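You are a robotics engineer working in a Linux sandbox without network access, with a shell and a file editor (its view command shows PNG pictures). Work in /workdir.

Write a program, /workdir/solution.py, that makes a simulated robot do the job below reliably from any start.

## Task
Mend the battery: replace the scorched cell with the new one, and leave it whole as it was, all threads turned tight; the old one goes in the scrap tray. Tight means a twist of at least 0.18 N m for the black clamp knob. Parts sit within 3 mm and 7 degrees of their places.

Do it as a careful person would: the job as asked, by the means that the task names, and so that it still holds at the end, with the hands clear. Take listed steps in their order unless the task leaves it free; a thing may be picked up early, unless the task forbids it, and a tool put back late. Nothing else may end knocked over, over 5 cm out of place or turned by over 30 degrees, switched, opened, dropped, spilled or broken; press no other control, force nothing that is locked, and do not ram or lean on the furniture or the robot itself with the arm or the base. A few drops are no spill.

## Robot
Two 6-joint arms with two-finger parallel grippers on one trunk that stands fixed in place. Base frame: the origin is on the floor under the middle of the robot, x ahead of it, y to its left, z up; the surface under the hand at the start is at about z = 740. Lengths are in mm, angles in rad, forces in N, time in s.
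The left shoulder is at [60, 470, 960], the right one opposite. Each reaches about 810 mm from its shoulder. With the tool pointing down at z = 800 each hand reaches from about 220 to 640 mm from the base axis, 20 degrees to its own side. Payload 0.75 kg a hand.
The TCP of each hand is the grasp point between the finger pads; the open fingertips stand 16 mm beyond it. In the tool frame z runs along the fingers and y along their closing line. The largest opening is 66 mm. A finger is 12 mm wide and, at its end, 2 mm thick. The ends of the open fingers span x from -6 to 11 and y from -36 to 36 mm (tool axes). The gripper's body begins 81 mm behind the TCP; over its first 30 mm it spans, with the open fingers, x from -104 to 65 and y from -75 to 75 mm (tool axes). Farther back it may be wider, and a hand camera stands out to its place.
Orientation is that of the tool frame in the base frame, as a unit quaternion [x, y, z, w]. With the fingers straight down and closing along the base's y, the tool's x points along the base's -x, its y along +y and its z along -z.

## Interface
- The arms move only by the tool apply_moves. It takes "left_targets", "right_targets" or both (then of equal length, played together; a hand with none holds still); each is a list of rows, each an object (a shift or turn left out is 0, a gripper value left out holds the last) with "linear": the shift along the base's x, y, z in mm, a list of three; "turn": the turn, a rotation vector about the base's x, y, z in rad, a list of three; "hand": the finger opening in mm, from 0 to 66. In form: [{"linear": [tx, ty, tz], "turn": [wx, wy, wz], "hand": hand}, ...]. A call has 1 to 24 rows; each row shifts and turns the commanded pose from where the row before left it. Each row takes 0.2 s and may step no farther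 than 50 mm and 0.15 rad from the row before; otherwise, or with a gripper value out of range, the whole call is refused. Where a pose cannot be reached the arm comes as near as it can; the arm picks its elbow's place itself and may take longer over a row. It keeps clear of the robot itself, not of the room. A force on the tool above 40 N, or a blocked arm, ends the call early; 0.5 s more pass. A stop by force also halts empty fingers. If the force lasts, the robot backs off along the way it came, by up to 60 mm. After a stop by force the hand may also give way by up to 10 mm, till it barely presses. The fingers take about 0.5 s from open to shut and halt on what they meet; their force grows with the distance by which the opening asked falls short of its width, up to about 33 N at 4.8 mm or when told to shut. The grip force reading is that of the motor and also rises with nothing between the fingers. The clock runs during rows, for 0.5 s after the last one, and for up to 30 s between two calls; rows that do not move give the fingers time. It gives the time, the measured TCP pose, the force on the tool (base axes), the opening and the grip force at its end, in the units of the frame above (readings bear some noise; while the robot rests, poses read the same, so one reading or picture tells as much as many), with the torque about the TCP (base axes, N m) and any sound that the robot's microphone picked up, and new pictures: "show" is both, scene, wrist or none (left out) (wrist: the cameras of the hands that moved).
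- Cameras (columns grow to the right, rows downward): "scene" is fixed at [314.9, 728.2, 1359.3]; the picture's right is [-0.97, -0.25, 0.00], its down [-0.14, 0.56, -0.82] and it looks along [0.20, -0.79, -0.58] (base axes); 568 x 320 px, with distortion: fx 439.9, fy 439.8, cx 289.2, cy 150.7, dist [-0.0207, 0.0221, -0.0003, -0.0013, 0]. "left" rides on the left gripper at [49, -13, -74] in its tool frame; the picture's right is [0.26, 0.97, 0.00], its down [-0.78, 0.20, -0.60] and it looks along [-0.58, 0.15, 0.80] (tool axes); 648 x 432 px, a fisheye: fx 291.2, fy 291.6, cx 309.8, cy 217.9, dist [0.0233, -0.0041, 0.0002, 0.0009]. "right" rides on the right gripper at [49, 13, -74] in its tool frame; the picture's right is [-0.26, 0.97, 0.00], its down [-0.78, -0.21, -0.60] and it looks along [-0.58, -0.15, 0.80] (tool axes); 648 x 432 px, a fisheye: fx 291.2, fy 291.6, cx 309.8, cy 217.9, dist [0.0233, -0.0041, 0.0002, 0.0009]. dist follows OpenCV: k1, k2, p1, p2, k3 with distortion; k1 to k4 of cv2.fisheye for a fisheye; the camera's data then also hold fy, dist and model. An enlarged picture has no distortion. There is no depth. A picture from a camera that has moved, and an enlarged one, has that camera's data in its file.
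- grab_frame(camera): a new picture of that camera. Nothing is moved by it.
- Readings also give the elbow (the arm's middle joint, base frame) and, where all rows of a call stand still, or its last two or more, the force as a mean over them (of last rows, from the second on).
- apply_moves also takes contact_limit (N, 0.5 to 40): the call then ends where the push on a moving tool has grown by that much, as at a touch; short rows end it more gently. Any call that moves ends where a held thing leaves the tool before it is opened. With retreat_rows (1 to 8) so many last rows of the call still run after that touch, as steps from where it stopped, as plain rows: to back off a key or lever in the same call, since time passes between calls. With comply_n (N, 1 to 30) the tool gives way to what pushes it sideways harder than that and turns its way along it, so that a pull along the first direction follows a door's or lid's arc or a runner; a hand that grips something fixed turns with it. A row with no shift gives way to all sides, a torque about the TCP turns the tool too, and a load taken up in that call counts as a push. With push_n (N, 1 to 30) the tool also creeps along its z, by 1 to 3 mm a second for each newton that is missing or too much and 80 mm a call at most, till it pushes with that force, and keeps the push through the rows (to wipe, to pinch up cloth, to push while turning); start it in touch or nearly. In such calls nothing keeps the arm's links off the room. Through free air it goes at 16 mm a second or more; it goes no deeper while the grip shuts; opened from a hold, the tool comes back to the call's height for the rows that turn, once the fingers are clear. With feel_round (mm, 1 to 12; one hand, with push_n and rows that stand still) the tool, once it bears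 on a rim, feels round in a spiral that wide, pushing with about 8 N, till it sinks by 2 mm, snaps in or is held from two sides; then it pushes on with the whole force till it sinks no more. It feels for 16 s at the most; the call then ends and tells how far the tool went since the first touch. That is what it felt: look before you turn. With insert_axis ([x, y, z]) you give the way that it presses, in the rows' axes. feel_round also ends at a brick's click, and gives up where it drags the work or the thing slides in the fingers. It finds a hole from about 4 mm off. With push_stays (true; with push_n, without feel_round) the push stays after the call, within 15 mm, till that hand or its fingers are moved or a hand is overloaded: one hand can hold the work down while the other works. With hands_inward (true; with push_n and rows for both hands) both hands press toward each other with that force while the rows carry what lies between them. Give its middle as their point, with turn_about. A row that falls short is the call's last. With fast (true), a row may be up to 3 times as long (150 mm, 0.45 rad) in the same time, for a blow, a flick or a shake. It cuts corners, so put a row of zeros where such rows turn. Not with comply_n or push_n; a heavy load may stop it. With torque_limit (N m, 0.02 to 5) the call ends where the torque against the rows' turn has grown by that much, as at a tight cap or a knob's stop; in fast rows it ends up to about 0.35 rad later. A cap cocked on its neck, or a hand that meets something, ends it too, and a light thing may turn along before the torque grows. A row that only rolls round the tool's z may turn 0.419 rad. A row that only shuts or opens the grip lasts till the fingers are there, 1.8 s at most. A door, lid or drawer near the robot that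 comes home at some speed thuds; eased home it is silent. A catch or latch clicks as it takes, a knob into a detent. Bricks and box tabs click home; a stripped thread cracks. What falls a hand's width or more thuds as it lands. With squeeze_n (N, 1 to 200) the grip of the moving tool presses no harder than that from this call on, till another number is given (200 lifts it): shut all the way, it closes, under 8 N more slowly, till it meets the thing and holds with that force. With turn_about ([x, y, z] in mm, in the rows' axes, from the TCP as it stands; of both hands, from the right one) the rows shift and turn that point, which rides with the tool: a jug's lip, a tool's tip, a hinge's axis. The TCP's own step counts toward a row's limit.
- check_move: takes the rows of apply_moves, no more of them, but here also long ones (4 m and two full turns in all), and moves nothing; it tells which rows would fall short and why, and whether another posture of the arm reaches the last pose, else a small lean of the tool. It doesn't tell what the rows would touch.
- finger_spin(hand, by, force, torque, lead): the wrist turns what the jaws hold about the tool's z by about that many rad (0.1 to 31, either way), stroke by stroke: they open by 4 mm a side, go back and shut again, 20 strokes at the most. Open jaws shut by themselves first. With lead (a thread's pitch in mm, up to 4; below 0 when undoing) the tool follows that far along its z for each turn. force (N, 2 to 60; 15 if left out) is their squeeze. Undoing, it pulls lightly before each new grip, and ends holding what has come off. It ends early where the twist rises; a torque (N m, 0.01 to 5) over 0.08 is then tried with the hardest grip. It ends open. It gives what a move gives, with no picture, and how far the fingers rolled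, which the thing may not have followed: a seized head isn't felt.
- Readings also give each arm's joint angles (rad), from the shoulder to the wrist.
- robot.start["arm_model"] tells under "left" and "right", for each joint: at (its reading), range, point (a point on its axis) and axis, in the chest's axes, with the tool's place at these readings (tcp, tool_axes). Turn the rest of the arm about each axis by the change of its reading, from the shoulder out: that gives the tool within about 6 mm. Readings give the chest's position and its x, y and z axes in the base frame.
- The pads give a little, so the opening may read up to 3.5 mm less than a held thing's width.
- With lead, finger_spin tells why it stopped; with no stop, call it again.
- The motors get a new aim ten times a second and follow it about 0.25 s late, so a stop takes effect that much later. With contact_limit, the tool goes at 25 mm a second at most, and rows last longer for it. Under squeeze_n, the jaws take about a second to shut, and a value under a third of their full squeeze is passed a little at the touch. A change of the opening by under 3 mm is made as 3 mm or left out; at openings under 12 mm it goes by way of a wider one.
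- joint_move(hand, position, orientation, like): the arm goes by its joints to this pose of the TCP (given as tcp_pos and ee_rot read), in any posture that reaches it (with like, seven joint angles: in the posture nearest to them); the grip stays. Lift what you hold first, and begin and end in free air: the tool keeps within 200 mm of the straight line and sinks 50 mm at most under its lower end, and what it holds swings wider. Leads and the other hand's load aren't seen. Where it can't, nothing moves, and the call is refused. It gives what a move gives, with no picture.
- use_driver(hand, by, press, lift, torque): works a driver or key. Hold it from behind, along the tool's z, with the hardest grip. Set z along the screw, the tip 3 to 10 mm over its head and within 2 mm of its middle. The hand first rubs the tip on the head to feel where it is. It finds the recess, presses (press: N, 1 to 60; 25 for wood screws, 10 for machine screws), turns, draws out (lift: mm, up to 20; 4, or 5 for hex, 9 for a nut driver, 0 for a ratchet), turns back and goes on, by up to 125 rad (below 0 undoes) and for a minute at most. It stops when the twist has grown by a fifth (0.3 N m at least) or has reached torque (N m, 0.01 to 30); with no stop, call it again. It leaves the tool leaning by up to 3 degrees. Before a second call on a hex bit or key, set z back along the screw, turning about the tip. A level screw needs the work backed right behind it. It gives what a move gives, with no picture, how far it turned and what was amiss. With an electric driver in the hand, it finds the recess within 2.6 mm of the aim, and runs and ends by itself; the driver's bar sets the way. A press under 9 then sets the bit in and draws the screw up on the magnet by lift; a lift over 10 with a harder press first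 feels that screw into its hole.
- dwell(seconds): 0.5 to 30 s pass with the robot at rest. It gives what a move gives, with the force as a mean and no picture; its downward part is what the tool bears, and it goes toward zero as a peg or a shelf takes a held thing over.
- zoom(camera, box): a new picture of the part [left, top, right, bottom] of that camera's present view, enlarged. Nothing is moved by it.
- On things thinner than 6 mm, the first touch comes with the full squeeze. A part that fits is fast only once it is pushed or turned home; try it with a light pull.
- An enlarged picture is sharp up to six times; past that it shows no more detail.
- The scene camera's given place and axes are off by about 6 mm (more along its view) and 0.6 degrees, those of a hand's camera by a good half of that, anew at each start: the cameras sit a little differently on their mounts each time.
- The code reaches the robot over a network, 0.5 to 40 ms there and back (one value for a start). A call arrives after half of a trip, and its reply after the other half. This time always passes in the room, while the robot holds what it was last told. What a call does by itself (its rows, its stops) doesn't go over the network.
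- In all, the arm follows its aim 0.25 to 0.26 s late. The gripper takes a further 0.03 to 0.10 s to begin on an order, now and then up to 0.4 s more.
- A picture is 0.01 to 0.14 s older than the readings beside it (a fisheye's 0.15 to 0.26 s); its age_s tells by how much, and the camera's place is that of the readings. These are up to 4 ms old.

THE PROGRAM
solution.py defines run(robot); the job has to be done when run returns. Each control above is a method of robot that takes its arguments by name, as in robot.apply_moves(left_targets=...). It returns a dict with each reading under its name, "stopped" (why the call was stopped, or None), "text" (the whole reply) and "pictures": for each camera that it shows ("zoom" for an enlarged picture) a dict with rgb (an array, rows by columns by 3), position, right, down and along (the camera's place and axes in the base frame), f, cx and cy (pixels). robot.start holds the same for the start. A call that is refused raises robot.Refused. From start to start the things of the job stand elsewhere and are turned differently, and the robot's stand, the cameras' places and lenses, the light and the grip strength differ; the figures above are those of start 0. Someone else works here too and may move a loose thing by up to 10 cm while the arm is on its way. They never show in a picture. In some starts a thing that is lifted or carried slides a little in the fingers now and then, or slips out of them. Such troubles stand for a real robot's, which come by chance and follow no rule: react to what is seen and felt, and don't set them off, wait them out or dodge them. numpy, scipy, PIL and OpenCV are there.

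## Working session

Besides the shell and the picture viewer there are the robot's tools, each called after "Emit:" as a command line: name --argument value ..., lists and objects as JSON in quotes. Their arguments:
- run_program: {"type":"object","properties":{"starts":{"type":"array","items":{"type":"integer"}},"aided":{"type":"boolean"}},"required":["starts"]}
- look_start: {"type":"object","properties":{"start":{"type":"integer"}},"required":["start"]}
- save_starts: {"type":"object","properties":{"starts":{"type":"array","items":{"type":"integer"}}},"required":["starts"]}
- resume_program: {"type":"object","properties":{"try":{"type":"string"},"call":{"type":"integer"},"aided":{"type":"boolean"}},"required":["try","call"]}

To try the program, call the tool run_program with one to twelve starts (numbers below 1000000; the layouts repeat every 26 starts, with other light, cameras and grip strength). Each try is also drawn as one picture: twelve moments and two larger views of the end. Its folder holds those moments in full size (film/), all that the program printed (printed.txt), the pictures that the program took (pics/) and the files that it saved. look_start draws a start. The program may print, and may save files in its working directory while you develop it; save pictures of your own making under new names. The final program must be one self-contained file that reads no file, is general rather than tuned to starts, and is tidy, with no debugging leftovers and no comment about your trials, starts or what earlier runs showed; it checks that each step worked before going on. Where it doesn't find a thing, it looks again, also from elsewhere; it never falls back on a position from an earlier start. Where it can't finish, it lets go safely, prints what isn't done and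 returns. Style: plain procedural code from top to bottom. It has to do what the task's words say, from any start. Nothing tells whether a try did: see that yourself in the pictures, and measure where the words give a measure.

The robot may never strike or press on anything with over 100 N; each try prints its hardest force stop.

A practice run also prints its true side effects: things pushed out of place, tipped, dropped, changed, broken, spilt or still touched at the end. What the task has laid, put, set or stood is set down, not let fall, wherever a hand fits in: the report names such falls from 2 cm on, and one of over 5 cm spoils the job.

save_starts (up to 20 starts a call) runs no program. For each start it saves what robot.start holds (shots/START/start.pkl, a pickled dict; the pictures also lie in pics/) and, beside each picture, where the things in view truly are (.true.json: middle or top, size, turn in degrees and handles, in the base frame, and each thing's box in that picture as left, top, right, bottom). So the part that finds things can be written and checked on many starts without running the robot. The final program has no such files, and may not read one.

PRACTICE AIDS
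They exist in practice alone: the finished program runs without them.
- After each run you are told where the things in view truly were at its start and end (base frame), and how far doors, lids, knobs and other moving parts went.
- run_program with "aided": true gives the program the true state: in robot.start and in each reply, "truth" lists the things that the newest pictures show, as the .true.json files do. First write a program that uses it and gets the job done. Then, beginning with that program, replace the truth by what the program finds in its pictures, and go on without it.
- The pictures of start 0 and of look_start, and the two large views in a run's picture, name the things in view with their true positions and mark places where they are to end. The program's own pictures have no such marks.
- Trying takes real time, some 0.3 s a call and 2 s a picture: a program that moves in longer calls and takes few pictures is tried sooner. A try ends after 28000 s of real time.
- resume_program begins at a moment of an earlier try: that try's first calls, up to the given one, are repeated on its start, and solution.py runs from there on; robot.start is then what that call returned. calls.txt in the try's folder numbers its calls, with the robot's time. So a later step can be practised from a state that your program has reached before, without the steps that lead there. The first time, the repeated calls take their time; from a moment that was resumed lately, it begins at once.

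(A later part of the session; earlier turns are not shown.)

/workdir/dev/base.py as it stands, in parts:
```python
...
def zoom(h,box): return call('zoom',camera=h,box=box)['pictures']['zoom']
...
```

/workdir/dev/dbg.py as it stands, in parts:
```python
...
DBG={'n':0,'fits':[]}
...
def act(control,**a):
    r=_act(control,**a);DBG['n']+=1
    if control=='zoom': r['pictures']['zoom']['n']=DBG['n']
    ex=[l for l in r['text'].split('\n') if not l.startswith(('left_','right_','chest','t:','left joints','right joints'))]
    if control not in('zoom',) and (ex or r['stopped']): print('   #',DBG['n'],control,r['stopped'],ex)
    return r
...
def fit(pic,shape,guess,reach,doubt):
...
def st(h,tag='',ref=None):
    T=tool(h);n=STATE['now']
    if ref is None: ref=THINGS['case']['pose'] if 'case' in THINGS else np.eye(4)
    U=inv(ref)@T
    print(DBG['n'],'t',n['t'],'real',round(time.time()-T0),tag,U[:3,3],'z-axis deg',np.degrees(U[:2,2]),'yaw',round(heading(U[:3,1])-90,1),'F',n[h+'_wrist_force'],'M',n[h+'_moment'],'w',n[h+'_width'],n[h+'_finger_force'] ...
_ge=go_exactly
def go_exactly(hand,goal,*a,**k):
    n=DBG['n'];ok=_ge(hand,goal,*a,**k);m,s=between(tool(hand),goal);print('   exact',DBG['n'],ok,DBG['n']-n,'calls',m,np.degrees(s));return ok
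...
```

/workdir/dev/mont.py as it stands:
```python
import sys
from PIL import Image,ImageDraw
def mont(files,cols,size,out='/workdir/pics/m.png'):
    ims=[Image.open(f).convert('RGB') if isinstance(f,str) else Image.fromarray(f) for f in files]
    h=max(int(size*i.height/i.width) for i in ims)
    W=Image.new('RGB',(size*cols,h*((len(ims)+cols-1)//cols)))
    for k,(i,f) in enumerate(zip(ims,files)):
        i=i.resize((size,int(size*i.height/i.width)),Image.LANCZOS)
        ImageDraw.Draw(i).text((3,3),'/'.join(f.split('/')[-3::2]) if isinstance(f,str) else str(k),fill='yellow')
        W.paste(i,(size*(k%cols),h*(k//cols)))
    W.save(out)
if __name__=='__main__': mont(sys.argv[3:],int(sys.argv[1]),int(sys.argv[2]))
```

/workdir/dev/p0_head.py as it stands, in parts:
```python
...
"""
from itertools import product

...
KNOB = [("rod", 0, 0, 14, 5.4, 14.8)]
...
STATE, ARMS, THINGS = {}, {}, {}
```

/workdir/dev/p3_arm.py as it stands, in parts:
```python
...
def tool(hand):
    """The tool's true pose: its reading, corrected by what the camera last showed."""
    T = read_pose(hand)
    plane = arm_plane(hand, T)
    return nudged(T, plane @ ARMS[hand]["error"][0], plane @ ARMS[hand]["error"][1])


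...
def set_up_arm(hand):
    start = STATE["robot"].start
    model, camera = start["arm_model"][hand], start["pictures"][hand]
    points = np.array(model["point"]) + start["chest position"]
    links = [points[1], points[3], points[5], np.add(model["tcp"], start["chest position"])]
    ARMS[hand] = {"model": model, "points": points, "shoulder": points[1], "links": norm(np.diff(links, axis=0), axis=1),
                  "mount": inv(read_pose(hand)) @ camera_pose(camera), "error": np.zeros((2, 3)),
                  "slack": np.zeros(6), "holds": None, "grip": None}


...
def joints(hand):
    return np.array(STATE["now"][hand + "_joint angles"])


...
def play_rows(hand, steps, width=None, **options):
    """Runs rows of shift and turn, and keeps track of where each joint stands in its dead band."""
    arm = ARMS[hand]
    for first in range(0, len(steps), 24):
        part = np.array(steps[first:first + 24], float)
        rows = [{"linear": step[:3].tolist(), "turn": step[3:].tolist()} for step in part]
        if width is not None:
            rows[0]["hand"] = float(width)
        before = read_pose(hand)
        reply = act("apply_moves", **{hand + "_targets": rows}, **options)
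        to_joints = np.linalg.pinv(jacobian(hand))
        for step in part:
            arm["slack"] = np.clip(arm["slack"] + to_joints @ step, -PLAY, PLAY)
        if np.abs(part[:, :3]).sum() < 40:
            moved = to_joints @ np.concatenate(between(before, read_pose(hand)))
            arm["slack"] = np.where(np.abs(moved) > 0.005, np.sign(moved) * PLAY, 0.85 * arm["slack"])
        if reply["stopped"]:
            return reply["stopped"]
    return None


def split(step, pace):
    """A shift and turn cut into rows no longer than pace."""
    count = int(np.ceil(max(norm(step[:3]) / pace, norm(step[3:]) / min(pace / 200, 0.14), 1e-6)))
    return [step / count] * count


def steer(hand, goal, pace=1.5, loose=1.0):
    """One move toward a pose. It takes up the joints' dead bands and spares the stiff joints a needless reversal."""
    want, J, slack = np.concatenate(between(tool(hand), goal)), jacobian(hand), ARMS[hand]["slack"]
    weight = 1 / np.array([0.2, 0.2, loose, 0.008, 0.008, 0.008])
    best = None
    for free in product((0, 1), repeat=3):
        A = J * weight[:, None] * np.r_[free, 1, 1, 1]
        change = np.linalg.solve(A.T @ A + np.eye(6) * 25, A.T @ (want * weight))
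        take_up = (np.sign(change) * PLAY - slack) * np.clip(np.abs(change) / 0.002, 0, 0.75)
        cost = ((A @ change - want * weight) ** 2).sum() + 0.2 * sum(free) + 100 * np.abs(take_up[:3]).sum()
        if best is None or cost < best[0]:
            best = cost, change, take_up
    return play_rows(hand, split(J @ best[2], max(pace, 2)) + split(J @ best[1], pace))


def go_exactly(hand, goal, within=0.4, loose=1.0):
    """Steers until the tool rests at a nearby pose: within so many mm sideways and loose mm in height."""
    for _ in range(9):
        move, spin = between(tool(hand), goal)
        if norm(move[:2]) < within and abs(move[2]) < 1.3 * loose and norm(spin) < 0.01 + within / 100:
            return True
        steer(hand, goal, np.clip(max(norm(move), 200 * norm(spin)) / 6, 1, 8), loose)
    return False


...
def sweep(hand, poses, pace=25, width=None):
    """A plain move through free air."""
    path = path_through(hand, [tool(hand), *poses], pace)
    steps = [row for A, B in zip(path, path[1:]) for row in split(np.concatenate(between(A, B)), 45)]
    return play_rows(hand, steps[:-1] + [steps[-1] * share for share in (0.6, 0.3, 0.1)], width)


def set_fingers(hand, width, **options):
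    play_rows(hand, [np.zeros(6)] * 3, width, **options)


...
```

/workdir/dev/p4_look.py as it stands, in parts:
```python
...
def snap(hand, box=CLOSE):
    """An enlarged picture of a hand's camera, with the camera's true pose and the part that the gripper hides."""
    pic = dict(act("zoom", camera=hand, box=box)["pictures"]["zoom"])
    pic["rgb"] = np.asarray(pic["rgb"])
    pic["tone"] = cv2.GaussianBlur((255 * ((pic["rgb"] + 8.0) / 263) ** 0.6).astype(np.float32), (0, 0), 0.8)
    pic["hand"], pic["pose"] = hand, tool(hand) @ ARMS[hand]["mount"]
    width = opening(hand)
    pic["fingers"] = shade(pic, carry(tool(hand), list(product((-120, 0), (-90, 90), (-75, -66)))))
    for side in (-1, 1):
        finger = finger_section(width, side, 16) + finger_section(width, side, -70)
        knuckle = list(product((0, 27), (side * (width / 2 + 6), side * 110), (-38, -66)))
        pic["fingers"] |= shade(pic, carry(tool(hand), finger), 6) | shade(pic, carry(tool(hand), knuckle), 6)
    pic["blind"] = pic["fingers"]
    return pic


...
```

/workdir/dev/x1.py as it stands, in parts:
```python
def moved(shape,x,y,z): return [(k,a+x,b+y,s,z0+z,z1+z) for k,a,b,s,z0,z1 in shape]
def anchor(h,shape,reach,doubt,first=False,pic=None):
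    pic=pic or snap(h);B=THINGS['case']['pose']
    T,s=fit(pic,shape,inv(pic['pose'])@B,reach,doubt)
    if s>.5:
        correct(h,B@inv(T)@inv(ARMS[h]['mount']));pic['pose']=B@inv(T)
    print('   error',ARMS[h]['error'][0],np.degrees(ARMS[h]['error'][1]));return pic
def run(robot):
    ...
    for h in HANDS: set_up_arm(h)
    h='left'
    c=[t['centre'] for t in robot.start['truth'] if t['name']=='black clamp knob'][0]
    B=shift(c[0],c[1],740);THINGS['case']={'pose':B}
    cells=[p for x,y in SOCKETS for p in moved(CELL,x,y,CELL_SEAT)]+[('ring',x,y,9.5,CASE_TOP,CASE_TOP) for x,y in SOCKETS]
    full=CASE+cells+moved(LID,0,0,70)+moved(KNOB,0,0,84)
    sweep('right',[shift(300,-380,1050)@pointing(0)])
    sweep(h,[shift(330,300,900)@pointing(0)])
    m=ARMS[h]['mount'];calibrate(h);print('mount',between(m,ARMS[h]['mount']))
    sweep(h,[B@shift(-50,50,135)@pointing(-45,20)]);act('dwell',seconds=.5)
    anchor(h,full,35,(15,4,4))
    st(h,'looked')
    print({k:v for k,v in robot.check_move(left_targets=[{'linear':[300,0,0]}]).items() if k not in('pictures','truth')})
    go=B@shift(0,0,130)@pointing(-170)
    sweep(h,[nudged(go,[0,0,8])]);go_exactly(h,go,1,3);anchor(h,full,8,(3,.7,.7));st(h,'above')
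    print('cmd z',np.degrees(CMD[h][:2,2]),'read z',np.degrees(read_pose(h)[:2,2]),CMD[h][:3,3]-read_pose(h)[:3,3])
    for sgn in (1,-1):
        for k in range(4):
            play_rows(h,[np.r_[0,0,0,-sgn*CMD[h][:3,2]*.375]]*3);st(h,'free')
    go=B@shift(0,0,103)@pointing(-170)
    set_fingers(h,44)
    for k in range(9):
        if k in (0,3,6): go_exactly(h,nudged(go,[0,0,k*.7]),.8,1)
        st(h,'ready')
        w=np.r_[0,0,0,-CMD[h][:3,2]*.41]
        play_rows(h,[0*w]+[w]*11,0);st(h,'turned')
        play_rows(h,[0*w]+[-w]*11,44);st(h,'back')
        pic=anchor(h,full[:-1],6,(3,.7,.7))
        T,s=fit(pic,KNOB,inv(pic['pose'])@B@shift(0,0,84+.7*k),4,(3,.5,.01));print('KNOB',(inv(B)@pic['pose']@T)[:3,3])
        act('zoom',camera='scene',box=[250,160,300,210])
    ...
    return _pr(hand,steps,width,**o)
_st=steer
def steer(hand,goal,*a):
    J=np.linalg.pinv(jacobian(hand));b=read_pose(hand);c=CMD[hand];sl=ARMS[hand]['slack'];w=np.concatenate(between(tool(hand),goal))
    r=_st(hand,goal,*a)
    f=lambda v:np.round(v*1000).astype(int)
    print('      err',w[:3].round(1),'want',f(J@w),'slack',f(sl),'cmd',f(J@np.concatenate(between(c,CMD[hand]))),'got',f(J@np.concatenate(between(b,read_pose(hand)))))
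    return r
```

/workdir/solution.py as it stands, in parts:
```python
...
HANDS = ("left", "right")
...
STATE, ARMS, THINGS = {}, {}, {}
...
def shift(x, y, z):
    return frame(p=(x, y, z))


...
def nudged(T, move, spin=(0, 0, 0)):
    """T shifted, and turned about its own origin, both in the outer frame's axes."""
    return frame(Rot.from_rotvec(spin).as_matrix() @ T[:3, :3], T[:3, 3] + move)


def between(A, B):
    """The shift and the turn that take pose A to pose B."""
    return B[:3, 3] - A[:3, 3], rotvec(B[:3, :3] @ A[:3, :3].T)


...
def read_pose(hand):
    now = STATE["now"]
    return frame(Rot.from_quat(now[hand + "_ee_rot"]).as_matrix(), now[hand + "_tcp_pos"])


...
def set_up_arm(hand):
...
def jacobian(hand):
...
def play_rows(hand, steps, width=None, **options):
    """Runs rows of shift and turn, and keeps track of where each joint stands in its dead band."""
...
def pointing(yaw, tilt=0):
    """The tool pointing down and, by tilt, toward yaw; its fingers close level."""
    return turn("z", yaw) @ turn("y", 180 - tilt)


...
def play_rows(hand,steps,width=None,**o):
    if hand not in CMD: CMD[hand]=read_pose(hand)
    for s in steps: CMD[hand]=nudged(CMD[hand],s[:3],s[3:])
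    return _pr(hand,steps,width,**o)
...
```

View /workdir/pics/m.png

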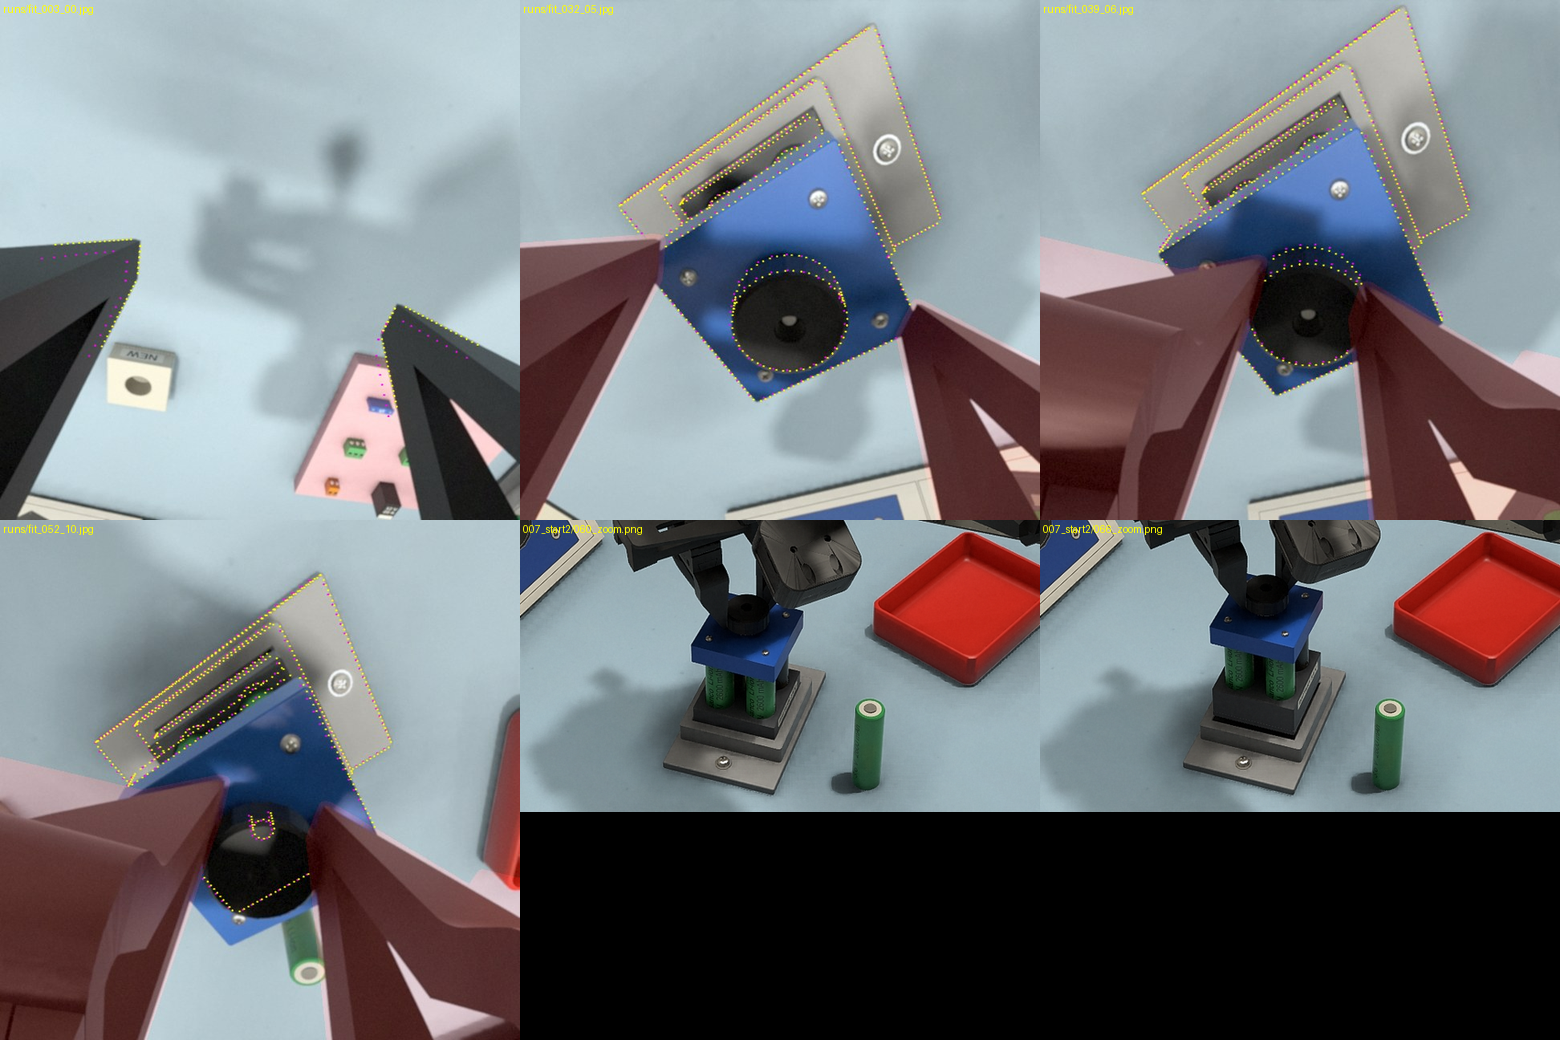

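Emit:
run_program --starts '[2]' --aided true

```text
start 2: the program ran to its end; ended at 130 s after 75 calls; force stops 1, the hardest at 62 N; side effects: pk case tipped; pk case was pushed out of place; picture: runs/008_start2/film.png
truly, at the start (base frame, mm): green cell middle [484.0, 119.0, 782.0], turned -90.0 degrees; green cell middle [456.0, 119.0, 782.0], turned -90.0 degrees; new cell middle [380.0, 131.0, 772.0], turned 32.0 degrees; blue contact lid middle [470.0, 105.0, 817.0], turned -90.0 degrees; black clamp knob middle [470.0, 105.0, 832.0], turned -90.0 degrees; scorched cell middle [456.0, 91.0, 782.0], turned -90.0 degrees; scrap top [352.0, -44.0, 744.0], turned 67.0 degrees; scrap tray middle [352.0, -44.0, 754.0], turned 67.0 degrees; battery case middle [470.0, 105.0, 790.0], turned -90.0 degrees; cell stand middle [490.0, 245.0, 750.0], turned -90.0 degrees; brass contact ring middle [520.0, -220.0, 744.0], turned -90.0 degrees; ball bearing middle [485.0, -285.0, 745.0], turned -90.0 degrees; blue blade fuse middle [468.0, 426.0, 758.0], turned -90.0 degrees
truly, at the end (base frame, mm): green cell middle [515.0, 119.0, 766.0], turned -93.0 degrees; green cell middle [515.0, 91.0, 766.0], turned -93.0 degrees; green cell middle [522.0, 119.0, 791.0], turned -86.0 degrees; new cell middle [380.0, 131.0, 772.0], turned 32.0 degrees; blue contact lid middle [552.0, 105.0, 769.0], turned -90.0 degrees; black clamp knob middle [566.0, 105.0, 764.0], turned 151.0 degrees; scorched cell middle [523.0, 90.0, 791.0], turned -87.0 degrees; scrap top [352.0, -44.0, 744.0], turned 67.0 degrees; battery case middle [525.0, 105.0, 776.0], turned -90.0 degrees; cell stand middle [490.0, 245.0, 750.0], turned -90.0 degrees;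 scrap tray middle [352.0, -44.0, 754.0], turned 67.0 degrees; leaflet middle [773.0, 144.0, 873.0], turned -100.0 degrees; green terminal plug middle [520.0, 426.0, 757.0], turned -90.0 degrees; orange terminal plug middle [576.0, 426.0, 757.0], turned -90.0 degrees; brass contact ring middle [520.0, -220.0, 744.0], turned -90.0 degrees; ball bearing middle [485.0, -355.0, 745.0], turned -90.0 degrees
```

```bash
cd /workdir; grep . runs/008_start2/printed.txt | grep -v '   error\|  fit .* rod' | tr -s ' '
```

```text
 fit 3 line 8 0.97 [1.95 1.98 3.78] [ 0.06 -0.02 -0.1 ]
mount (array([-1.96, -1.98, -3.78]), array([-0., 0., 0.]))
 fit 6 box 14 0.87 [-0.57 0.07 -0.43] [-1.21 1.29 1.33]
6 t 10.5 real 14 looked [-53.71 55.76 127.92] z-axis deg [ 13.7 -12.72] yaw -46.0 F [-3.5, 3.5, -0.1] M [0.09, 0.06, 0.03] w 66.0 0.1
{'stopped': None, 'text': 'left hand would fall short: row 1 (row 1: the arm is stretched; short by 80.0 mm and 0.0 rad; no clear posture reaches the last pose from here)', 'left hand would fall short': 'row 1 (row 1: the arm is stretched; short by 80.0 mm and 0.0 rad; no clear posture reaches the last pose from here)'}
 err [-2.3 0.8 -5.8] want [ -7 -64 139 24 -127 -22] slack [ 4 10 -8 -4 3 -4] cmd [ -13 -78 148 30 -129 -23] got [ 0 -43 120 25 -113 -16]
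 err [2.7 2.9 6. ] want [ -6 -21 18 -2 -14 -5] slack [ -3 -10 8 4 -3 -4] cmd [ -7 -21 18 -8 -14 -5] got [ -8 -23 23 -1 -19 -12]
 exact 9 True 2 calls [-0.37 -0.28 0.08] [0.18 0.04 0.31]
 fit 10 box 14 0.78 [-1.69 -0.1 1.61] [ 0.21 0.06 -0.55]
10 t 20.0 real 25 above [ 1.93 0.86 128.31] z-axis deg [ 0.1 -0.39] yaw -169.8 F [8.5, -7.1, -1.7] M [0.02, -0.01, 0.09] w 66.0 0.1
cmd z [ 1.83 -3.59] read z [-1.25 -1.39] [ 5.39 0.29 14.92]
11 t 21.3 real 27 free [ 2.33 1.86 128.61] z-axis deg [ 0.22 -1.71] yaw -106.3 F [9.1, -8.0, -1.4] M [0.05, -0.02, -0.06] w 66.0 0.0
12 t 22.4 real 29 free [ 3.34 3.27 128.51] z-axis deg [ 1.46 -2.25] yaw -41.5 F [6.6, -5.7, -1.0] M [-0.05, 0.04, -0.04] w 66.0 0.1
13 t 23.6 real 30 free [ 6.04 5.87 128.51] z-axis deg [ 2.44 -1.48] yaw 23.4 F [6.4, -5.8, -2.0] M [-0.03, -0.08, -0.08] w 66.0 0.0
14 t 24.8 real 31 free [ 4.84 6.97 132.91] z-axis deg [ 2.62 -0.33] yaw 88.2 F [0.9, 0.4, -0.2] M [0.01, 0.07, -0.06] w 66.0 0.1
15 t 25.9 real 32 free [ 3.64 3.37 128.81] z-axis deg [ 2.71 -1.54] yaw 24.3 F [9.2, -7.9, -2.0] M [0.08, -0.01, 0.04] w 66.0 0.0
16 t 27.0 real 33 free [ 1.03 1.66 129.21] z-axis deg [ 1.71 -2.33] yaw -40.5 F [3.1, -1.8, -1.1] M [0.04, -0.04, 0.02] w 66.0 0.2
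17 t 28.1 real 34 free [ 1.73 1.76 139.21] z-axis deg [ 0.92 -2.23] yaw -105.0 F [-8.2, 4.8, 0.6] M [0.04, -0.01, 0.06] w 66.0 0.0
18 t 29.2 real 36 free [ 3.84 4.67 140.31] z-axis deg [ 1.08 -0.99] yaw -169.0 F [-7.8, 7.3, -0.1] M [-0.06, -0.01, 0.05] w 66.0 0.0
 err [ -3.7 -4.6 -36.9] want [ 11 53 27 1 -56 1] slack [ 3 7 -6 -3 2 -4] cmd [ 12 55 37 2 -60 6] got [ 8 47 40 2 -69 2]
 err [-0.3 -1. 0.5] want [ 2 6 -13 -1 13 -1] slack [ 4 10 7 0 -3 1] cmd [ 2 0 0 -3 -2 -6] got [ 0 6 -1 3 4 -3]
 err [ 1. -1.2 3.2] want [ 2 0 -12 -4 9 1] slack [ 3 10 6 -3 -3 -3] cmd [ 2 0 -21 -5 12 5] got [ 1 3 -21 -5 17 1]
 err [-0.8 0.1 -1.2] want [ 1 -3 10 0 -8 0] slack [ 3 8 -8 -3 3 2] cmd [ 0 3 0 8 2 -3] got [1 0 0 0 3 1]
 exact 23 True 4 calls [-0.03 0.24 -1.11] [-0.16 -0.17 -0.02]
23 t 36.5 real 44 ready [ 0.03 -0.24 104.11] z-axis deg [-0.17 0.16] yaw -170.0 F [-7.7, 7.1, 0.1] M [-0.06, -0.09, 0.04] w 43.9 0.1
24 t 39.6 real 54 turned [ -0.37 0.26 104.41] z-axis deg [1.67 0.16] yaw 87.7 F [-7.4, 7.5, 1.3] M [0.11, 0.0, -0.1] w 26.5 32.9
25 t 43.6 real 60 back [ -2.28 -3.74 103.31] z-axis deg [-0.36 -0.22] yaw -169.4 F [-7.2, 6.4, -0.1] M [-0.02, -0.01, 0.09] w 44.5 0.1
 fit 26 box 13 0.32 [-0.87 -2.77 -0.44] [-0.25 0.05 -1.28]
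KNOB [ 1.27 -0.89 84.3 ]
27 t 43.6 real 64 ready [ -2.28 -3.74 103.31] z-axis deg [-0.36 -0.22] yaw -169.4 F [-7.2, 6.4, -0.1] M [-0.02, -0.01, 0.09] w 44.5 0.1
28 t 47.0 real 74 turned [ 0.23 1.86 102.51] z-axis deg [1.44 0.57] yaw 87.6 F [-5.5, 6.3, 1.9] M [0.07, 0.18, -0.11] w 26.5 33.0
29 t 50.1 real 82 back [-20.01 -9.56 103.71] z-axis deg [-2.49 0.82] yaw -169.5 F [-21.5, 13.4, 8.2] M [0.14, 0.12, 0.53] w 46.0 5.3
 fit 30 box 13 0.18 [-0.48 -0.17 0.65] [-0.56 0.44 -0.87]
KNOB [-2.57 -0.11 87.23]
31 t 50.1 real 86 ready [-20.01 -9.56 103.71] z-axis deg [-2.49 0.82] yaw -169.5 F [-21.5, 13.4, 8.2] M [0.14, 0.12, 0.53] w 46.0 5.3
32 t 54.0 real 93 turned [-19.22 -20.46 103.71] z-axis deg [ 1.03 -0.54] yaw 85.4 F [-12.0, 2.6, 1.0] M [-0.14, 0.07, -0.03] w 0.0 25.3
 # 33 apply_moves stopped in row 8 (left hand): the force on the tool passed its limit at 62 N (the readings are from after the stop); the commanded pose is now the measured one ['stops so far: 1, the hardest at 62 N', 'stopped in row 8 (left hand): the force on the tool passed its limit at 62 N (the readings are from after the stop); the commanded pose is now the measured one']
33 t 56.5 real 98 back [-27.3 -1.46 104.21] z-axis deg [-3.38 0.89] yaw -31.8 F [-1.9, 1.0, 1.3] M [0.05, 0.09, -0.04] w 44.2 0.1
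 fit 34 box 13 0.32 [ 4.33 -2.19 0.62] [ 0.44 -0.5 0.1 ]
KNOB [-1.7 -4.8 88.82]
 # 36 apply_moves None ['stops so far: 1, the hardest at 62 N']
 # 37 apply_moves None ['stops so far: 1, the hardest at 62 N']
 # 38 apply_moves None ['stops so far: 1, the hardest at 62 N']
 err [27.3 1.5 0.9] want [ -4 136 -260 -100 202 -2382] slack [ 3 -10 8 -4 3 -4] cmd [ -7 149 -269 -106 197 -2375] got [ -24 145 -253 -49 180 -2393]
 # 39 apply_moves None ['stops so far: 1, the hardest at 62 N']
 err [-1.6 0.7 6.3] want [-12 -56 85 36 -72 -41] slack [-3 10 -8 -3 -3 -4] cmd [-13 -71 96 42 -71 -41] got [ -5 -44 87 34 -68 -42]
 # 40 apply_moves None ['stops so far: 1, the hardest at 62 N']
 err [4.2 0.7 7.1] want [ -7 -13 0 3 -5 2] slack [ -4 -10 8 4 -3 -4] cmd [ -7 -13 0 3 -5 8] got [ -9 -12 4 7 -4 -2]
 # 41 apply_moves None ['stops so far: 1, the hardest at 62 N']
 err [ 1. -0.9 1.4] want [ 2 -1 -3 -4 -1 4] slack [ -4 -10 6 4 -3 3] cmd [ 0 -3 0 0 -5 2] got [-1 -5 0 0 -4 1]
 exact 41 True 6 calls [-0.33 -0.36 -1.21] [ 0.29 -0.02 -0.01]
41 t 76.5 real 130 ready [ 0.33 0.36 106.31] z-axis deg [-0.02 -0.29] yaw -170.0 F [7.1, -6.3, -2.5] M [0.01, 0.02, 0.0] w 46.5 0.0
 # 42 apply_moves None ['stops so far: 1, the hardest at 62 N']
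42 t 79.7 real 133 turned [ 3.84 2.37 106.71] z-axis deg [-3.45 -6.87] yaw 88.8 F [7.2, -5.0, -2.8] M [-0.02, -0.03, -0.07] w 0.0 25.9
 # 43 apply_moves None ['stops so far: 1, the hardest at 62 N']
43 t 82.8 real 136 back [ 5.14 3.27 106.71] z-axis deg [ 0.34 -0.37] yaw -168.4 F [9.1, -7.1, -1.4] M [0.03, 0.01, 0.05] w 43.7 0.0
 fit 44 box 13 0.25 [ 3.13 -0.75 -2.05] [-0.34 -0.25 -0.75]
KNOB [ 0.03 -0.4 86.38]
45 t 82.8 real 139 ready [ 5.14 3.27 106.71] z-axis deg [ 0.34 -0.37] yaw -168.4 F [9.1, -7.1, -1.4] M [0.03, 0.01, 0.05] w 43.7 0.0
 # 46 apply_moves None ['stops so far: 1, the hardest at 62 N']
46 t 86.4 real 142 turned [ 4.64 2.77 106.61] z-axis deg [-3.7 -6.62] yaw 88.7 F [8.8, -6.1, -2.6] M [0.0, 0.08, -0.06] w 0.0 25.6
 # 47 apply_moves None ['stops so far: 1, the hardest at 62 N']
47 t 89.6 real 145 back [ 4.64 3.47 106.81] z-axis deg [ 0.32 -0.15] yaw -168.4 F [8.9, -7.7, -1.5] M [0.05, 0.01, 0.05] w 43.9 0.0
 fit 48 box 13 0.22 [ 3.31 -1.17 0.05] [-0.2 -0.15 -1.22]
KNOB [ 0.31 -0.84 86.72]
49 t 89.6 real 148 ready [ 4.64 3.47 106.81] z-axis deg [ 0.32 -0.15] yaw -168.4 F [8.9, -7.7, -1.5] M [0.05, 0.01, 0.05] w 43.9 0.0
 # 50 apply_moves None ['stops so far: 1, the hardest at 62 N']
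50 t 93.1 real 151 turned [ 4.64 1.87 107.31] z-axis deg [-3.49 -6.85] yaw 88.3 F [8.4, -6.8, -0.4] M [-0.04, 0.11, -0.07] w 0.0 24.7
 # 51 apply_moves None ['stops so far: 1, the hardest at 62 N']
51 t 96.3 real 154 back [ 4.64 3.77 107.31] z-axis deg [ 0.45 -0.36] yaw -168.5 F [8.4, -7.3, -0.2] M [0.08, 0.0, 0.07] w 44.5 0.1
 fit 52 box 13 0.45 [ 2.76 -0.53 1.91] [-0.09 0.88 -1.58]
KNOB [-4.17 1.58 88.79]
 # 54 apply_moves None ['stops so far: 1, the hardest at 62 N']
 err [-4.6 -3.8 -0.1] want [ 11 5 -9 0 14 -15] slack [ 4 10 -8 -4 3 4] cmd [ 11 5 -9 1 14 -21] got [ 7 -3 -4 6 21 -25]
 # 55 apply_moves None ['stops so far: 1, the hardest at 62 N']
 err [ 0.7 -1.9 -2.8] want [ 4 7 -3 -5 -8 9] slack [ 4 8 -7 4 3 -4] cmd [ 4 6 0 -11 -16 15] got [ 5 -1 1 -7 -24 2]
 # 56 apply_moves None ['stops so far: 1, the hardest at 62 N']
 err [-2. 2.1 -2.9] want [-1 7 -4 2 16 7] slack [ 4 8 -6 -4 -3 3] cmd [ 0 6 0 -1 16 9] got [ 1 1 -3 -4 17 2]
 # 57 apply_moves None ['stops so far: 1, the hardest at 62 N']
 err [-0. 0.1 -3. ] want [-2 6 -2 6 -1 4] slack [ 3 8 -5 -3 3 3] cmd [ 0 7 0 0 -7 8] got [ 0 4 -3 -1 3 7]
 # 58 apply_moves None ['stops so far: 1, the hardest at 62 N']
 err [ 0.2 -0.1 -1.5] want [-3 2 1 8 -3 -3] slack [ 3 8 -4 -3 -3 4] cmd [-8 4 0 13 -3 -9] got [ 0 4 -1 12 -9 1]
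 # 59 apply_moves None ['stops so far: 1, the hardest at 62 N']
 err [0.4 2.5 0.3] want [-2 -1 1 -4 6 -3] slack [-3 8 -4 4 -3 -3] cmd [ -3 0 0 -10 11 -4] got [-1 1 3 -3 5 -2]
 # 60 apply_moves None ['stops so far: 1, the hardest at 62 N']
 err [1.2 0.6 1.4] want [-2 -2 -1 -1 1 -2] slack [-3 7 -3 -3 3 -3] cmd [-2 0 -8 -2 4 -2] got [-2 1 -3 -4 12 -3]
 # 61 apply_moves None ['stops so far: 1, the hardest at 62 N']
 err [ 1.2 -2. 1.3] want [ 0 -3 1 3 -11 1] slack [-3 6 -7 -3 3 -3] cmd [ 0 0 -5 9 -9 3] got [ -1 -1 -11 1 -4 1]
 # 62 apply_moves None ['stops so far: 1, the hardest at 62 N']
 err [-1.9 0.3 -2.2] want [ 1 -2 12 2 -7 0] slack [-3 5 -8 3 -3 0] cmd [ 0 7 0 6 10 -4] got [ 0 3 -1 7 -1 0]
 exact 62 False 9 calls [-1.23 1.34 -0.91] [ 0.3 -0.13 -0.12]
62 t 109.7 real 169 ready [ 1.23 -1.34 108.11] z-axis deg [-0.13 -0.3 ] yaw -169.9 F [0.1, 0.5, 1.1] M [0.07, 0.02, -0.04] w 44.5 0.1
 # 63 apply_moves None ['stops so far: 1, the hardest at 62 N']
63 t 112.8 real 172 turned [ 0.53 1.06 94.01] z-axis deg [-5.4 -5.51] yaw 88.1 F [7.9, -7.9, -1.1] M [-0.01, 0.06, -0.09] w 0.0 25.6
 # 64 apply_moves None ['stops so far: 1, the hardest at 62 N']
64 t 116.1 real 176 back [ 1.44 3.36 94.21] z-axis deg [-1.49 0.72] yaw -168.8 F [8.7, -7.7, -1.7] M [0.02, 0.0, 0.04] w 43.9 0.0
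 fit 65 box 13 0.22 [ 4.41 0.39 -2.32] [ 0.3 -0.57 -0.67]
KNOB [ 0.32 -5.28 91.79]
66 t 116.1 real 179 ready [ 1.44 3.36 94.21] z-axis deg [-1.49 0.72] yaw -168.8 F [8.7, -7.7, -1.7] M [0.02, 0.0, 0.04] w 43.9 0.0
 # 67 apply_moves None ['stops so far: 1, the hardest at 62 N']
67 t 119.9 real 182 turned [ 1.54 2.86 94.11] z-axis deg [-5.3 -5.46] yaw 88.5 F [9.6, -6.9, -2.1] M [0.0, 0.11, -0.09] w 0.0 24.6
 # 68 apply_moves None ['stops so far: 1, the hardest at 62 N']
68 t 123.0 real 186 back [ 1.54 3.26 94.01] z-axis deg [-1.49 0.72] yaw -168.7 F [9.1, -7.9, -2.1] M [0.06, -0.02, 0.05] w 44.5 0.0
 fit 69 box 13 0.23 [ 1.92 -4.53 -4.26] [-1.1 0.36 -0.16]
KNOB [-1.22 -1.99 93.99]
70 t 123.0 real 188 ready [ 1.54 3.26 94.01] z-axis deg [-1.49 0.72] yaw -168.7 F [9.1, -7.9, -2.1] M [0.06, -0.02, 0.05] w 44.5 0.0
 # 71 apply_moves None ['stops so far: 1, the hardest at 62 N']
71 t 126.7 real 191 turned [ 0.63 1.86 94.51] z-axis deg [-5.42 -5.66] yaw 87.9 F [8.5, -6.7, -2.1] M [-0.03, 0.01, -0.08] w 0.0 23.3
 # 72 apply_moves None ['stops so far: 1, the hardest at 62 N']
72 t 129.8 real 195 back [ 1.74 2.96 94.31] z-axis deg [-1.49 0.72] yaw -168.7 F [8.9, -6.9, -1.0] M [0.06, 0.0, 0.06] w 43.4 0.0
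 fit 73 box 13 0.21 [ 3.32 -3.38 -3.95] [-0.63 0.03 -0.61]
KNOB [-1.39 -1.23 94.63]
```

```bash
cd /workdir; R=runs/008_start2; F=$(python3 -c "
import glob;from PIL import Image
print(' '.join([f for f in sorted(glob.glob('$R/pics/*zoom.png')) if Image.open(f).width==568][:2]))"); python3 dev/mont.py 4 400 $R/fit_026_03.jpg $R/fit_030_05.jpg $F
```

```text
(no output)
```

View /workdir/pics/m.png

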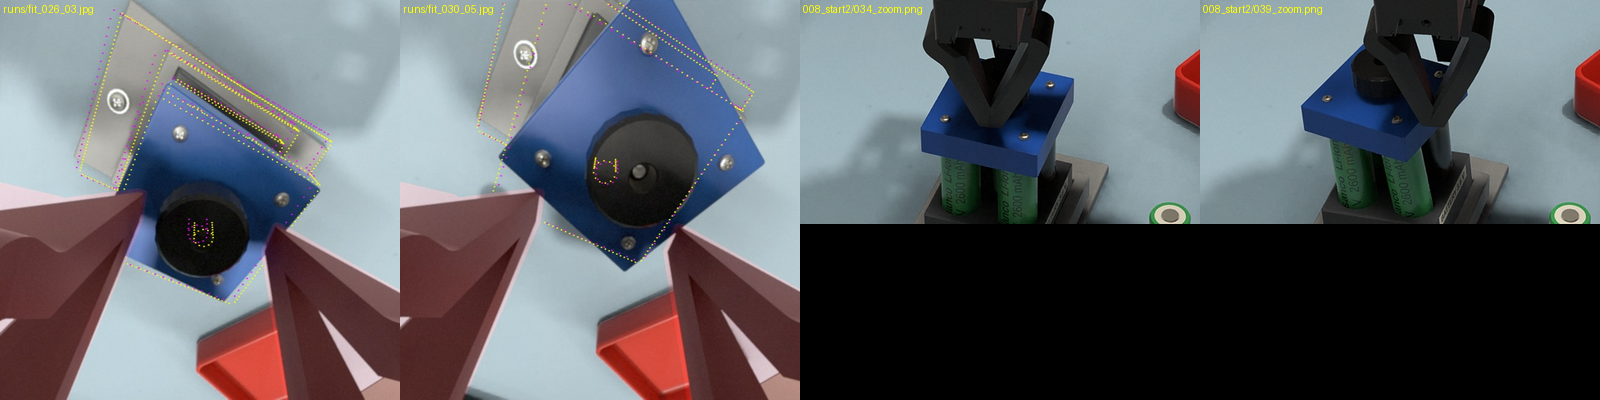

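```bash
cd /workdir; cat > dev/x2.py <<'E'
def run(robot):
    STATE.update(robot=robot,now=robot.start)
    for h in HANDS: set_up_arm(h)
    h='left';C=shift(430,170,930)@pointing(-60)
    r=act('joint_move',hand=h,position=C[:3,3].tolist(),orientation=Rot.from_matrix(C[:3,:3]).as_quat().tolist())
    st(h,'jm');J=np.linalg.pinv(jacobian(h));out=[]
    for sp,prof in [(s,[1]*3) for s in (.004,.02,.06,.15,.25,.41)]+[(.15,[1,1,1,.7,.5,.35,.25,.15,.1,.05,.02,.01])]:
        E=[]
        for k in range(14 if len(prof)<5 else 8):
            w=np.r_[0,0,0,0,0,sp*(1 if k%4 in(0,3) else -1)]
            play_rows(h,[w*a for a in prof]+[0*w]);C=nudged(C,0,w[3:]*sum(prof))
            E.append(J@np.concatenate(between(C,read_pose(h)))*1000)
        E=np.array(E);print(sp,len(prof))
        for j in range(5): print('   ',j,' '.join('%3d'%round(v) for v in E[:,j]))
E
sed -i "s/'right joints'))\]/'right joints','stops so far','stopped'))]/" dev/dbg.py
cat dev/p[0-4]_*.py dev/x2.py dev/dbg.py > solution.py
```

```text
(no output)
```

Emit:
run_program --starts '[2]'

```text
start 2: the program ran to its end; ended at 137 s after 93 calls; force stops 0; side effects: none; picture: runs/009_start2/film.png
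truly, at the start (base frame, mm): green cell middle [484.0, 119.0, 782.0], turned -90.0 degrees; green cell middle [456.0, 119.0, 782.0], turned -90.0 degrees; new cell middle [380.0, 131.0, 772.0], turned 32.0 degrees; blue contact lid middle [470.0, 105.0, 817.0], turned -90.0 degrees; black clamp knob middle [470.0, 105.0, 832.0], turned -90.0 degrees; scorched cell middle [456.0, 91.0, 782.0], turned -90.0 degrees; scrap top [352.0, -44.0, 744.0], turned 67.0 degrees; scrap tray middle [352.0, -44.0, 754.0], turned 67.0 degrees; battery case middle [470.0, 105.0, 790.0], turned -90.0 degrees; cell stand middle [490.0, 245.0, 750.0], turned -90.0 degrees; brass contact ring middle [520.0, -220.0, 744.0], turned -90.0 degrees; ball bearing middle [485.0, -285.0, 745.0], turned -90.0 degrees; blue blade fuse middle [468.0, 426.0, 758.0], turned -90.0 degrees
truly, at the end (base frame, mm): green cell middle [484.0, 119.0, 782.0], turned -90.0 degrees; green cell middle [456.0, 119.0, 782.0], turned -90.0 degrees; new cell middle [380.0, 131.0, 772.0], turned 32.0 degrees; blue contact lid middle [470.0, 105.0, 817.0], turned -90.0 degrees; black clamp knob middle [470.0, 105.0, 832.0], turned -90.0 degrees; scorched cell middle [456.0, 91.0, 782.0], turned -90.0 degrees; scrap top [352.0, -44.0, 744.0], turned 67.0 degrees; battery case middle [470.0, 105.0, 790.0], turned -90.0 degrees; cell stand middle [490.0, 245.0, 750.0], turned -90.0 degrees; scrap tray middle [352.0, -44.0, 754.0], turned 67.0 degrees; blue blade fuse middle [468.0, 426.0, 758.0], turned -90.0 degrees; green terminal plug middle [520.0, 426.0, 757.0], turned -90.0 degrees; orange terminal plug middle [576.0, 426.0, 757.0], turned -90.0 degrees; red blade fuse middle [468.0, 478.0, 758.0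], turned -90.0 degrees; leaflet middle [773.0, 144.0, 873.0], turned -100.0 degrees; green terminal plug middle [520.0, 478.0, 757.0], turned 90.0 degrees
```

```bash
cd /workdir; grep . runs/009_start2/printed.txt
```

```text
1 t 1.6 real 1 jm [424.  172.6 921.9] z-axis deg [-1.14  0.78] yaw -59.6 F [-6.5, 5.1, -0.7] M [0.05, 0.01, 0.04] w 66.0 0.0
0.004 3
    0   3   3   2   3   2   2   3   2   2   2   2   2   2   1
    1  13  13  15  14  14  14  15  14  14  15  15  15  12  15
    2  10  11   8  10   9   9   8   9   8   8   8   9  12   7
    3  -1  -1   0  -4  -2   3   1   4  -1   0  -4   1  -1   0
    4   5  -3   3   2   1   4  -2  -1  -2  -1   2  -4  -6   4
0.02 3
    0   1   2   1   2   1   2   1   1   1   1   1   2   1   1
    1  16  16  16  15  15  16  16  15  16  15  16  17  17  15
    2   7   7   6   8   8   8   8   9   8   9   8   6   7   9
    3   1  -1   1  -3   4   0   1  -2   0   1  -3  -2  -3   1
    4   6  -2   2   0  -3  -2  -4   0   0  -6   1   1   1  -7
0.06 3
    0   1   1   1   1   1   1   2   1   1   1   1   2   1   1
    1  15  16  16  16  17  16  16  16  15  16  15  17  16  15
    2   9   9   9  11   9  10   9   9  10   9  10   8   9  10
    3  -3   0  -2  -1  -3   0   0   0   0   1   0  -2  -1   2
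    4  -1   1  -3  -6  -2   0  -1   1  -1   3  -5   0  -4  -3
0.15 3
    0   1   1   1   0   1   0   1   1   0   0   1   0   1   0
    1  17  17  16  15  17  17  18  17  17  16  17  17  18  17
    2   9   8   8  10   7   8   7   7   9   9   7   8   7  14
    3   0   1  -4  -3   0   2   0   0  -1   2  -3  -2  -1   2
    4   3   3  -1  -2   2   1   4   0  -1   0  -1  -1   0  -8
0.25 3
    0   1   0   0   1   1   1   1   0   0   0   0   0   1   1
    1  16  16  17  17  17  18  16  16  18  17  17  17  17  17
    2  14  12  11  10  10   9  11  12   9  10  10   9   9  10
    3   1  -1   0   0   1   0  -2   0   1   0   0  -2  -2  -2
    4   0   3   1  -1   3   0  -8  -2  -5  -1   2   2  -2  -2
0.41 3
    0   0   1   0   0   0   1   0   1   1   0   0   1   0   0
    1  17  15  17  17  16  16  18  18  18  17  18  18  17  17
    2   9  12   9   9  10  10   8   8   8  10   9  11  12  11
    3   1  -2   2   1   0  -1   2  -2   0   2   0  -1   0   1
    4  -2   0   2  -4  -4   4   2  -1   0   0   1   2   2   0
0.15 12
    0   0   1   0   1   1   0   1   0
    1  17  17  17  18  17  18  18  18
    2  10  10  10   9   9   7   7   6
    3   0   2   1   0   0   1  -4   0
    4   0  -3  -2   0  -3   5   0   2
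```

```bash
cd /workdir; python3 - <<'E'
s=open('dev/p3_arm.py').read()
s=s.replace('''        for step in part:
            arm["slack"]''','''        for step in part:
            arm["command"] = nudged(arm["command"], step[:3], step[3:])
            arm["slack"]''')
s=s.replace('''        if reply["stopped"]:
            return''','''        if reply["stopped"]:
            arm["command"], arm["slack"] = read_pose(hand), np.zeros(6)
            return''')
s=s.replace('"slack": np.zeros(6), "holds"','"command": read_pose(hand), "slack": np.zeros(6), "holds"')
s=s.replace('''def steer(hand, goal, pace=1.5, loose=1.0):''','''def steer(hand, goal, loose=1.0, most_rows=8):''')
s=s.replace('''    return play_rows(hand, split(J @ best[2], max(pace, 2)) + split(J @ best[1], pace))''','''    rows = []
    for change, most in ((best[2], most_rows // 2), (best[1], most_rows)):
        count = max(int(np.clip(np.ceil(np.abs(change).max() / 0.002), 1, most)), len(split(J @ change, 10)))
        rows += [J @ change / count] * count
    return play_rows(hand, rows)''')
s=s.replace('''        steer(hand, goal, np.clip(max(norm(move), 200 * norm(spin)) / 6, 1, 8), loose)''','''        steer(hand, goal, loose, 8 if norm(move) < 5 and within < 1 else 4)''')
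s=s.replace('''def set_fingers(''','''def command_anew(hand):
    """Sets the commanded pose outright, so that it is known exactly from here on."""
    T, now = ARMS[hand]["command"], joints(hand).tolist()
    act("joint_move", hand=hand, position=T[:3, 3].tolist(), orientation=Rot.from_matrix(T[:3, :3]).as_quat().tolist(), like=now)


def roll(hand, angle, pace=0.41, **options):
    """Turns the last joint alone; above 0 is anticlockwise from above."""
    count = int(np.ceil(abs(angle) / pace))
    return play_rows(hand, [np.r_[0, 0, 0, -ARMS[hand]["command"][:3, 2] * angle / count]] * count, **options)


def set_fingers(''').replace('[np.zeros(6)] * 3, width','[np.zeros(6)], width')
open('dev/p3_arm.py','w').write(s)
s=open('dev/p4_look.py').read()
s=s.replace('''    pic = dict(act("zoom"''','''    time.sleep(0.35)
    pic = dict(act("zoom"''')
open('dev/p4_look.py','w').write(s)
s=open('dev/p0_head.py').read().replace('from itertools','import time\nfrom itertools');open('dev/p0_head.py','w').write(s)
s=open('dev/x1.py').read()
s=s[:s.index("    print({k:v")].replace("    m=ARMS[h]","    command_anew(h)\n    m=ARMS[h]")
s+='''    go=B@shift(0,0,130)@pointing(-170)
    sweep(h,[nudged(go,[0,0,8])],width=42);go_exactly(h,go,1,3);anchor(h,full,8,(3,.7,.7));st(h,'above')
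    for k in range(3): roll(h,1.5);st(h,'free')
    roll(h,-4.5);st(h,'free')
    z=84
    for k in range(14):
        go_exactly(h,B@shift(0,0,z+20)@pointing(-170),1,1)
        st(h,'ready')
        set_fingers(h,0);roll(h,4.5);st(h,'turned');set_fingers(h,42);st(h,'open');roll(h,-4.5)
        pic=anchor(h,full[:-1]+moved(KNOB,0,0,z),6,(3,.7,.7))
        if DBG['fits'][-1]['s']<.5: break
        T,s=fit(pic,KNOB,inv(pic['pose'])@B@shift(0,0,z+.5),4,(3,.5,.01));K=(inv(B)@pic['pose']@T)[:3,3];print('KNOB',K,s);z=np.clip(K[2],z,z+1.5)
        act('zoom',camera='scene',box=[250,160,300,190])
'''
open('dev/x1.py','w').write(s)
s=open('dev/dbg.py').read()
s=s.replace("_ge=go_exactly",'''_st=steer
def steer(hand,goal,*a,**k):
    J=np.linalg.pinv(jacobian(hand));b=read_pose(hand);c=ARMS[hand]['command'];sl=ARMS[hand]['slack'];w=np.concatenate(between(tool(hand),goal))
    r=_st(hand,goal,*a,**k)
    f=lambda v:np.round(v*1000).astype(int)
    print('      err',w[:3].round(1),'want',f(J@w),'slack',f(sl),'cmd',f(J@np.concatenate(between(c,ARMS[hand]['command']))),'got',f(J@np.concatenate(between(b,read_pose(hand)))),'F',STATE['now'][hand+'_wrist_force'])
    return r
_ge=go_exactly''')
open('dev/dbg.py','w').write(s)
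E
cat dev/p[0-4]_*.py dev/x1.py dev/dbg.py > solution.py
```

```text
(no output)
```

Emit:
run_program --starts '[2]' --aided true

```text
start 2: the program ran to its end; ended at 275 s after 179 calls; force stops 0; side effects: none; picture: runs/010_start2/film.png
truly, at the start (base frame, mm): green cell middle [484.0, 119.0, 782.0], turned -90.0 degrees; green cell middle [456.0, 119.0, 782.0], turned -90.0 degrees; new cell middle [380.0, 131.0, 772.0], turned 32.0 degrees; blue contact lid middle [470.0, 105.0, 817.0], turned -90.0 degrees; black clamp knob middle [470.0, 105.0, 832.0], turned -90.0 degrees; scorched cell middle [456.0, 91.0, 782.0], turned -90.0 degrees; scrap top [352.0, -44.0, 744.0], turned 67.0 degrees; scrap tray middle [352.0, -44.0, 754.0], turned 67.0 degrees; battery case middle [470.0, 105.0, 790.0], turned -90.0 degrees; cell stand middle [490.0, 245.0, 750.0], turned -90.0 degrees; brass contact ring middle [520.0, -220.0, 744.0], turned -90.0 degrees; ball bearing middle [485.0, -285.0, 745.0], turned -90.0 degrees; blue blade fuse middle [468.0, 426.0, 758.0], turned -90.0 degrees
truly, at the end (base frame, mm): green cell middle [484.0, 119.0, 782.0], turned -91.0 degrees; green cell middle [484.0, 91.0, 782.0], turned -94.0 degrees; green cell middle [456.0, 119.0, 782.0], turned -92.0 degrees; new cell middle [380.0, 131.0, 772.0], turned 32.0 degrees; blue contact lid middle [470.0, 105.0, 817.0], turned -90.0 degrees; black clamp knob middle [470.0, 105.0, 838.0], turned -80.0 degrees; scorched cell middle [456.0, 91.0, 782.0], turned -94.0 degrees; scrap top [352.0, -44.0, 744.0], turned 67.0 degrees; battery case middle [470.0, 105.0, 790.0], turned -90.0 degrees; cell stand middle [490.0, 245.0, 750.0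], turned -90.0 degrees; scrap tray middle [352.0, -44.0, 754.0], turned 67.0 degrees; leaflet middle [773.0, 144.0, 873.0], turned -100.0 degrees; green terminal plug middle [520.0, 426.0, 757.0], turned -90.0 degrees; brass contact ring middle [520.0, -220.0, 744.0], turned -90.0 degrees; orange terminal plug middle [576.0, 426.0, 757.0], turned -90.0 degrees; ball bearing middle [485.0, -355.0, 745.0], turned -90.0 degrees
```

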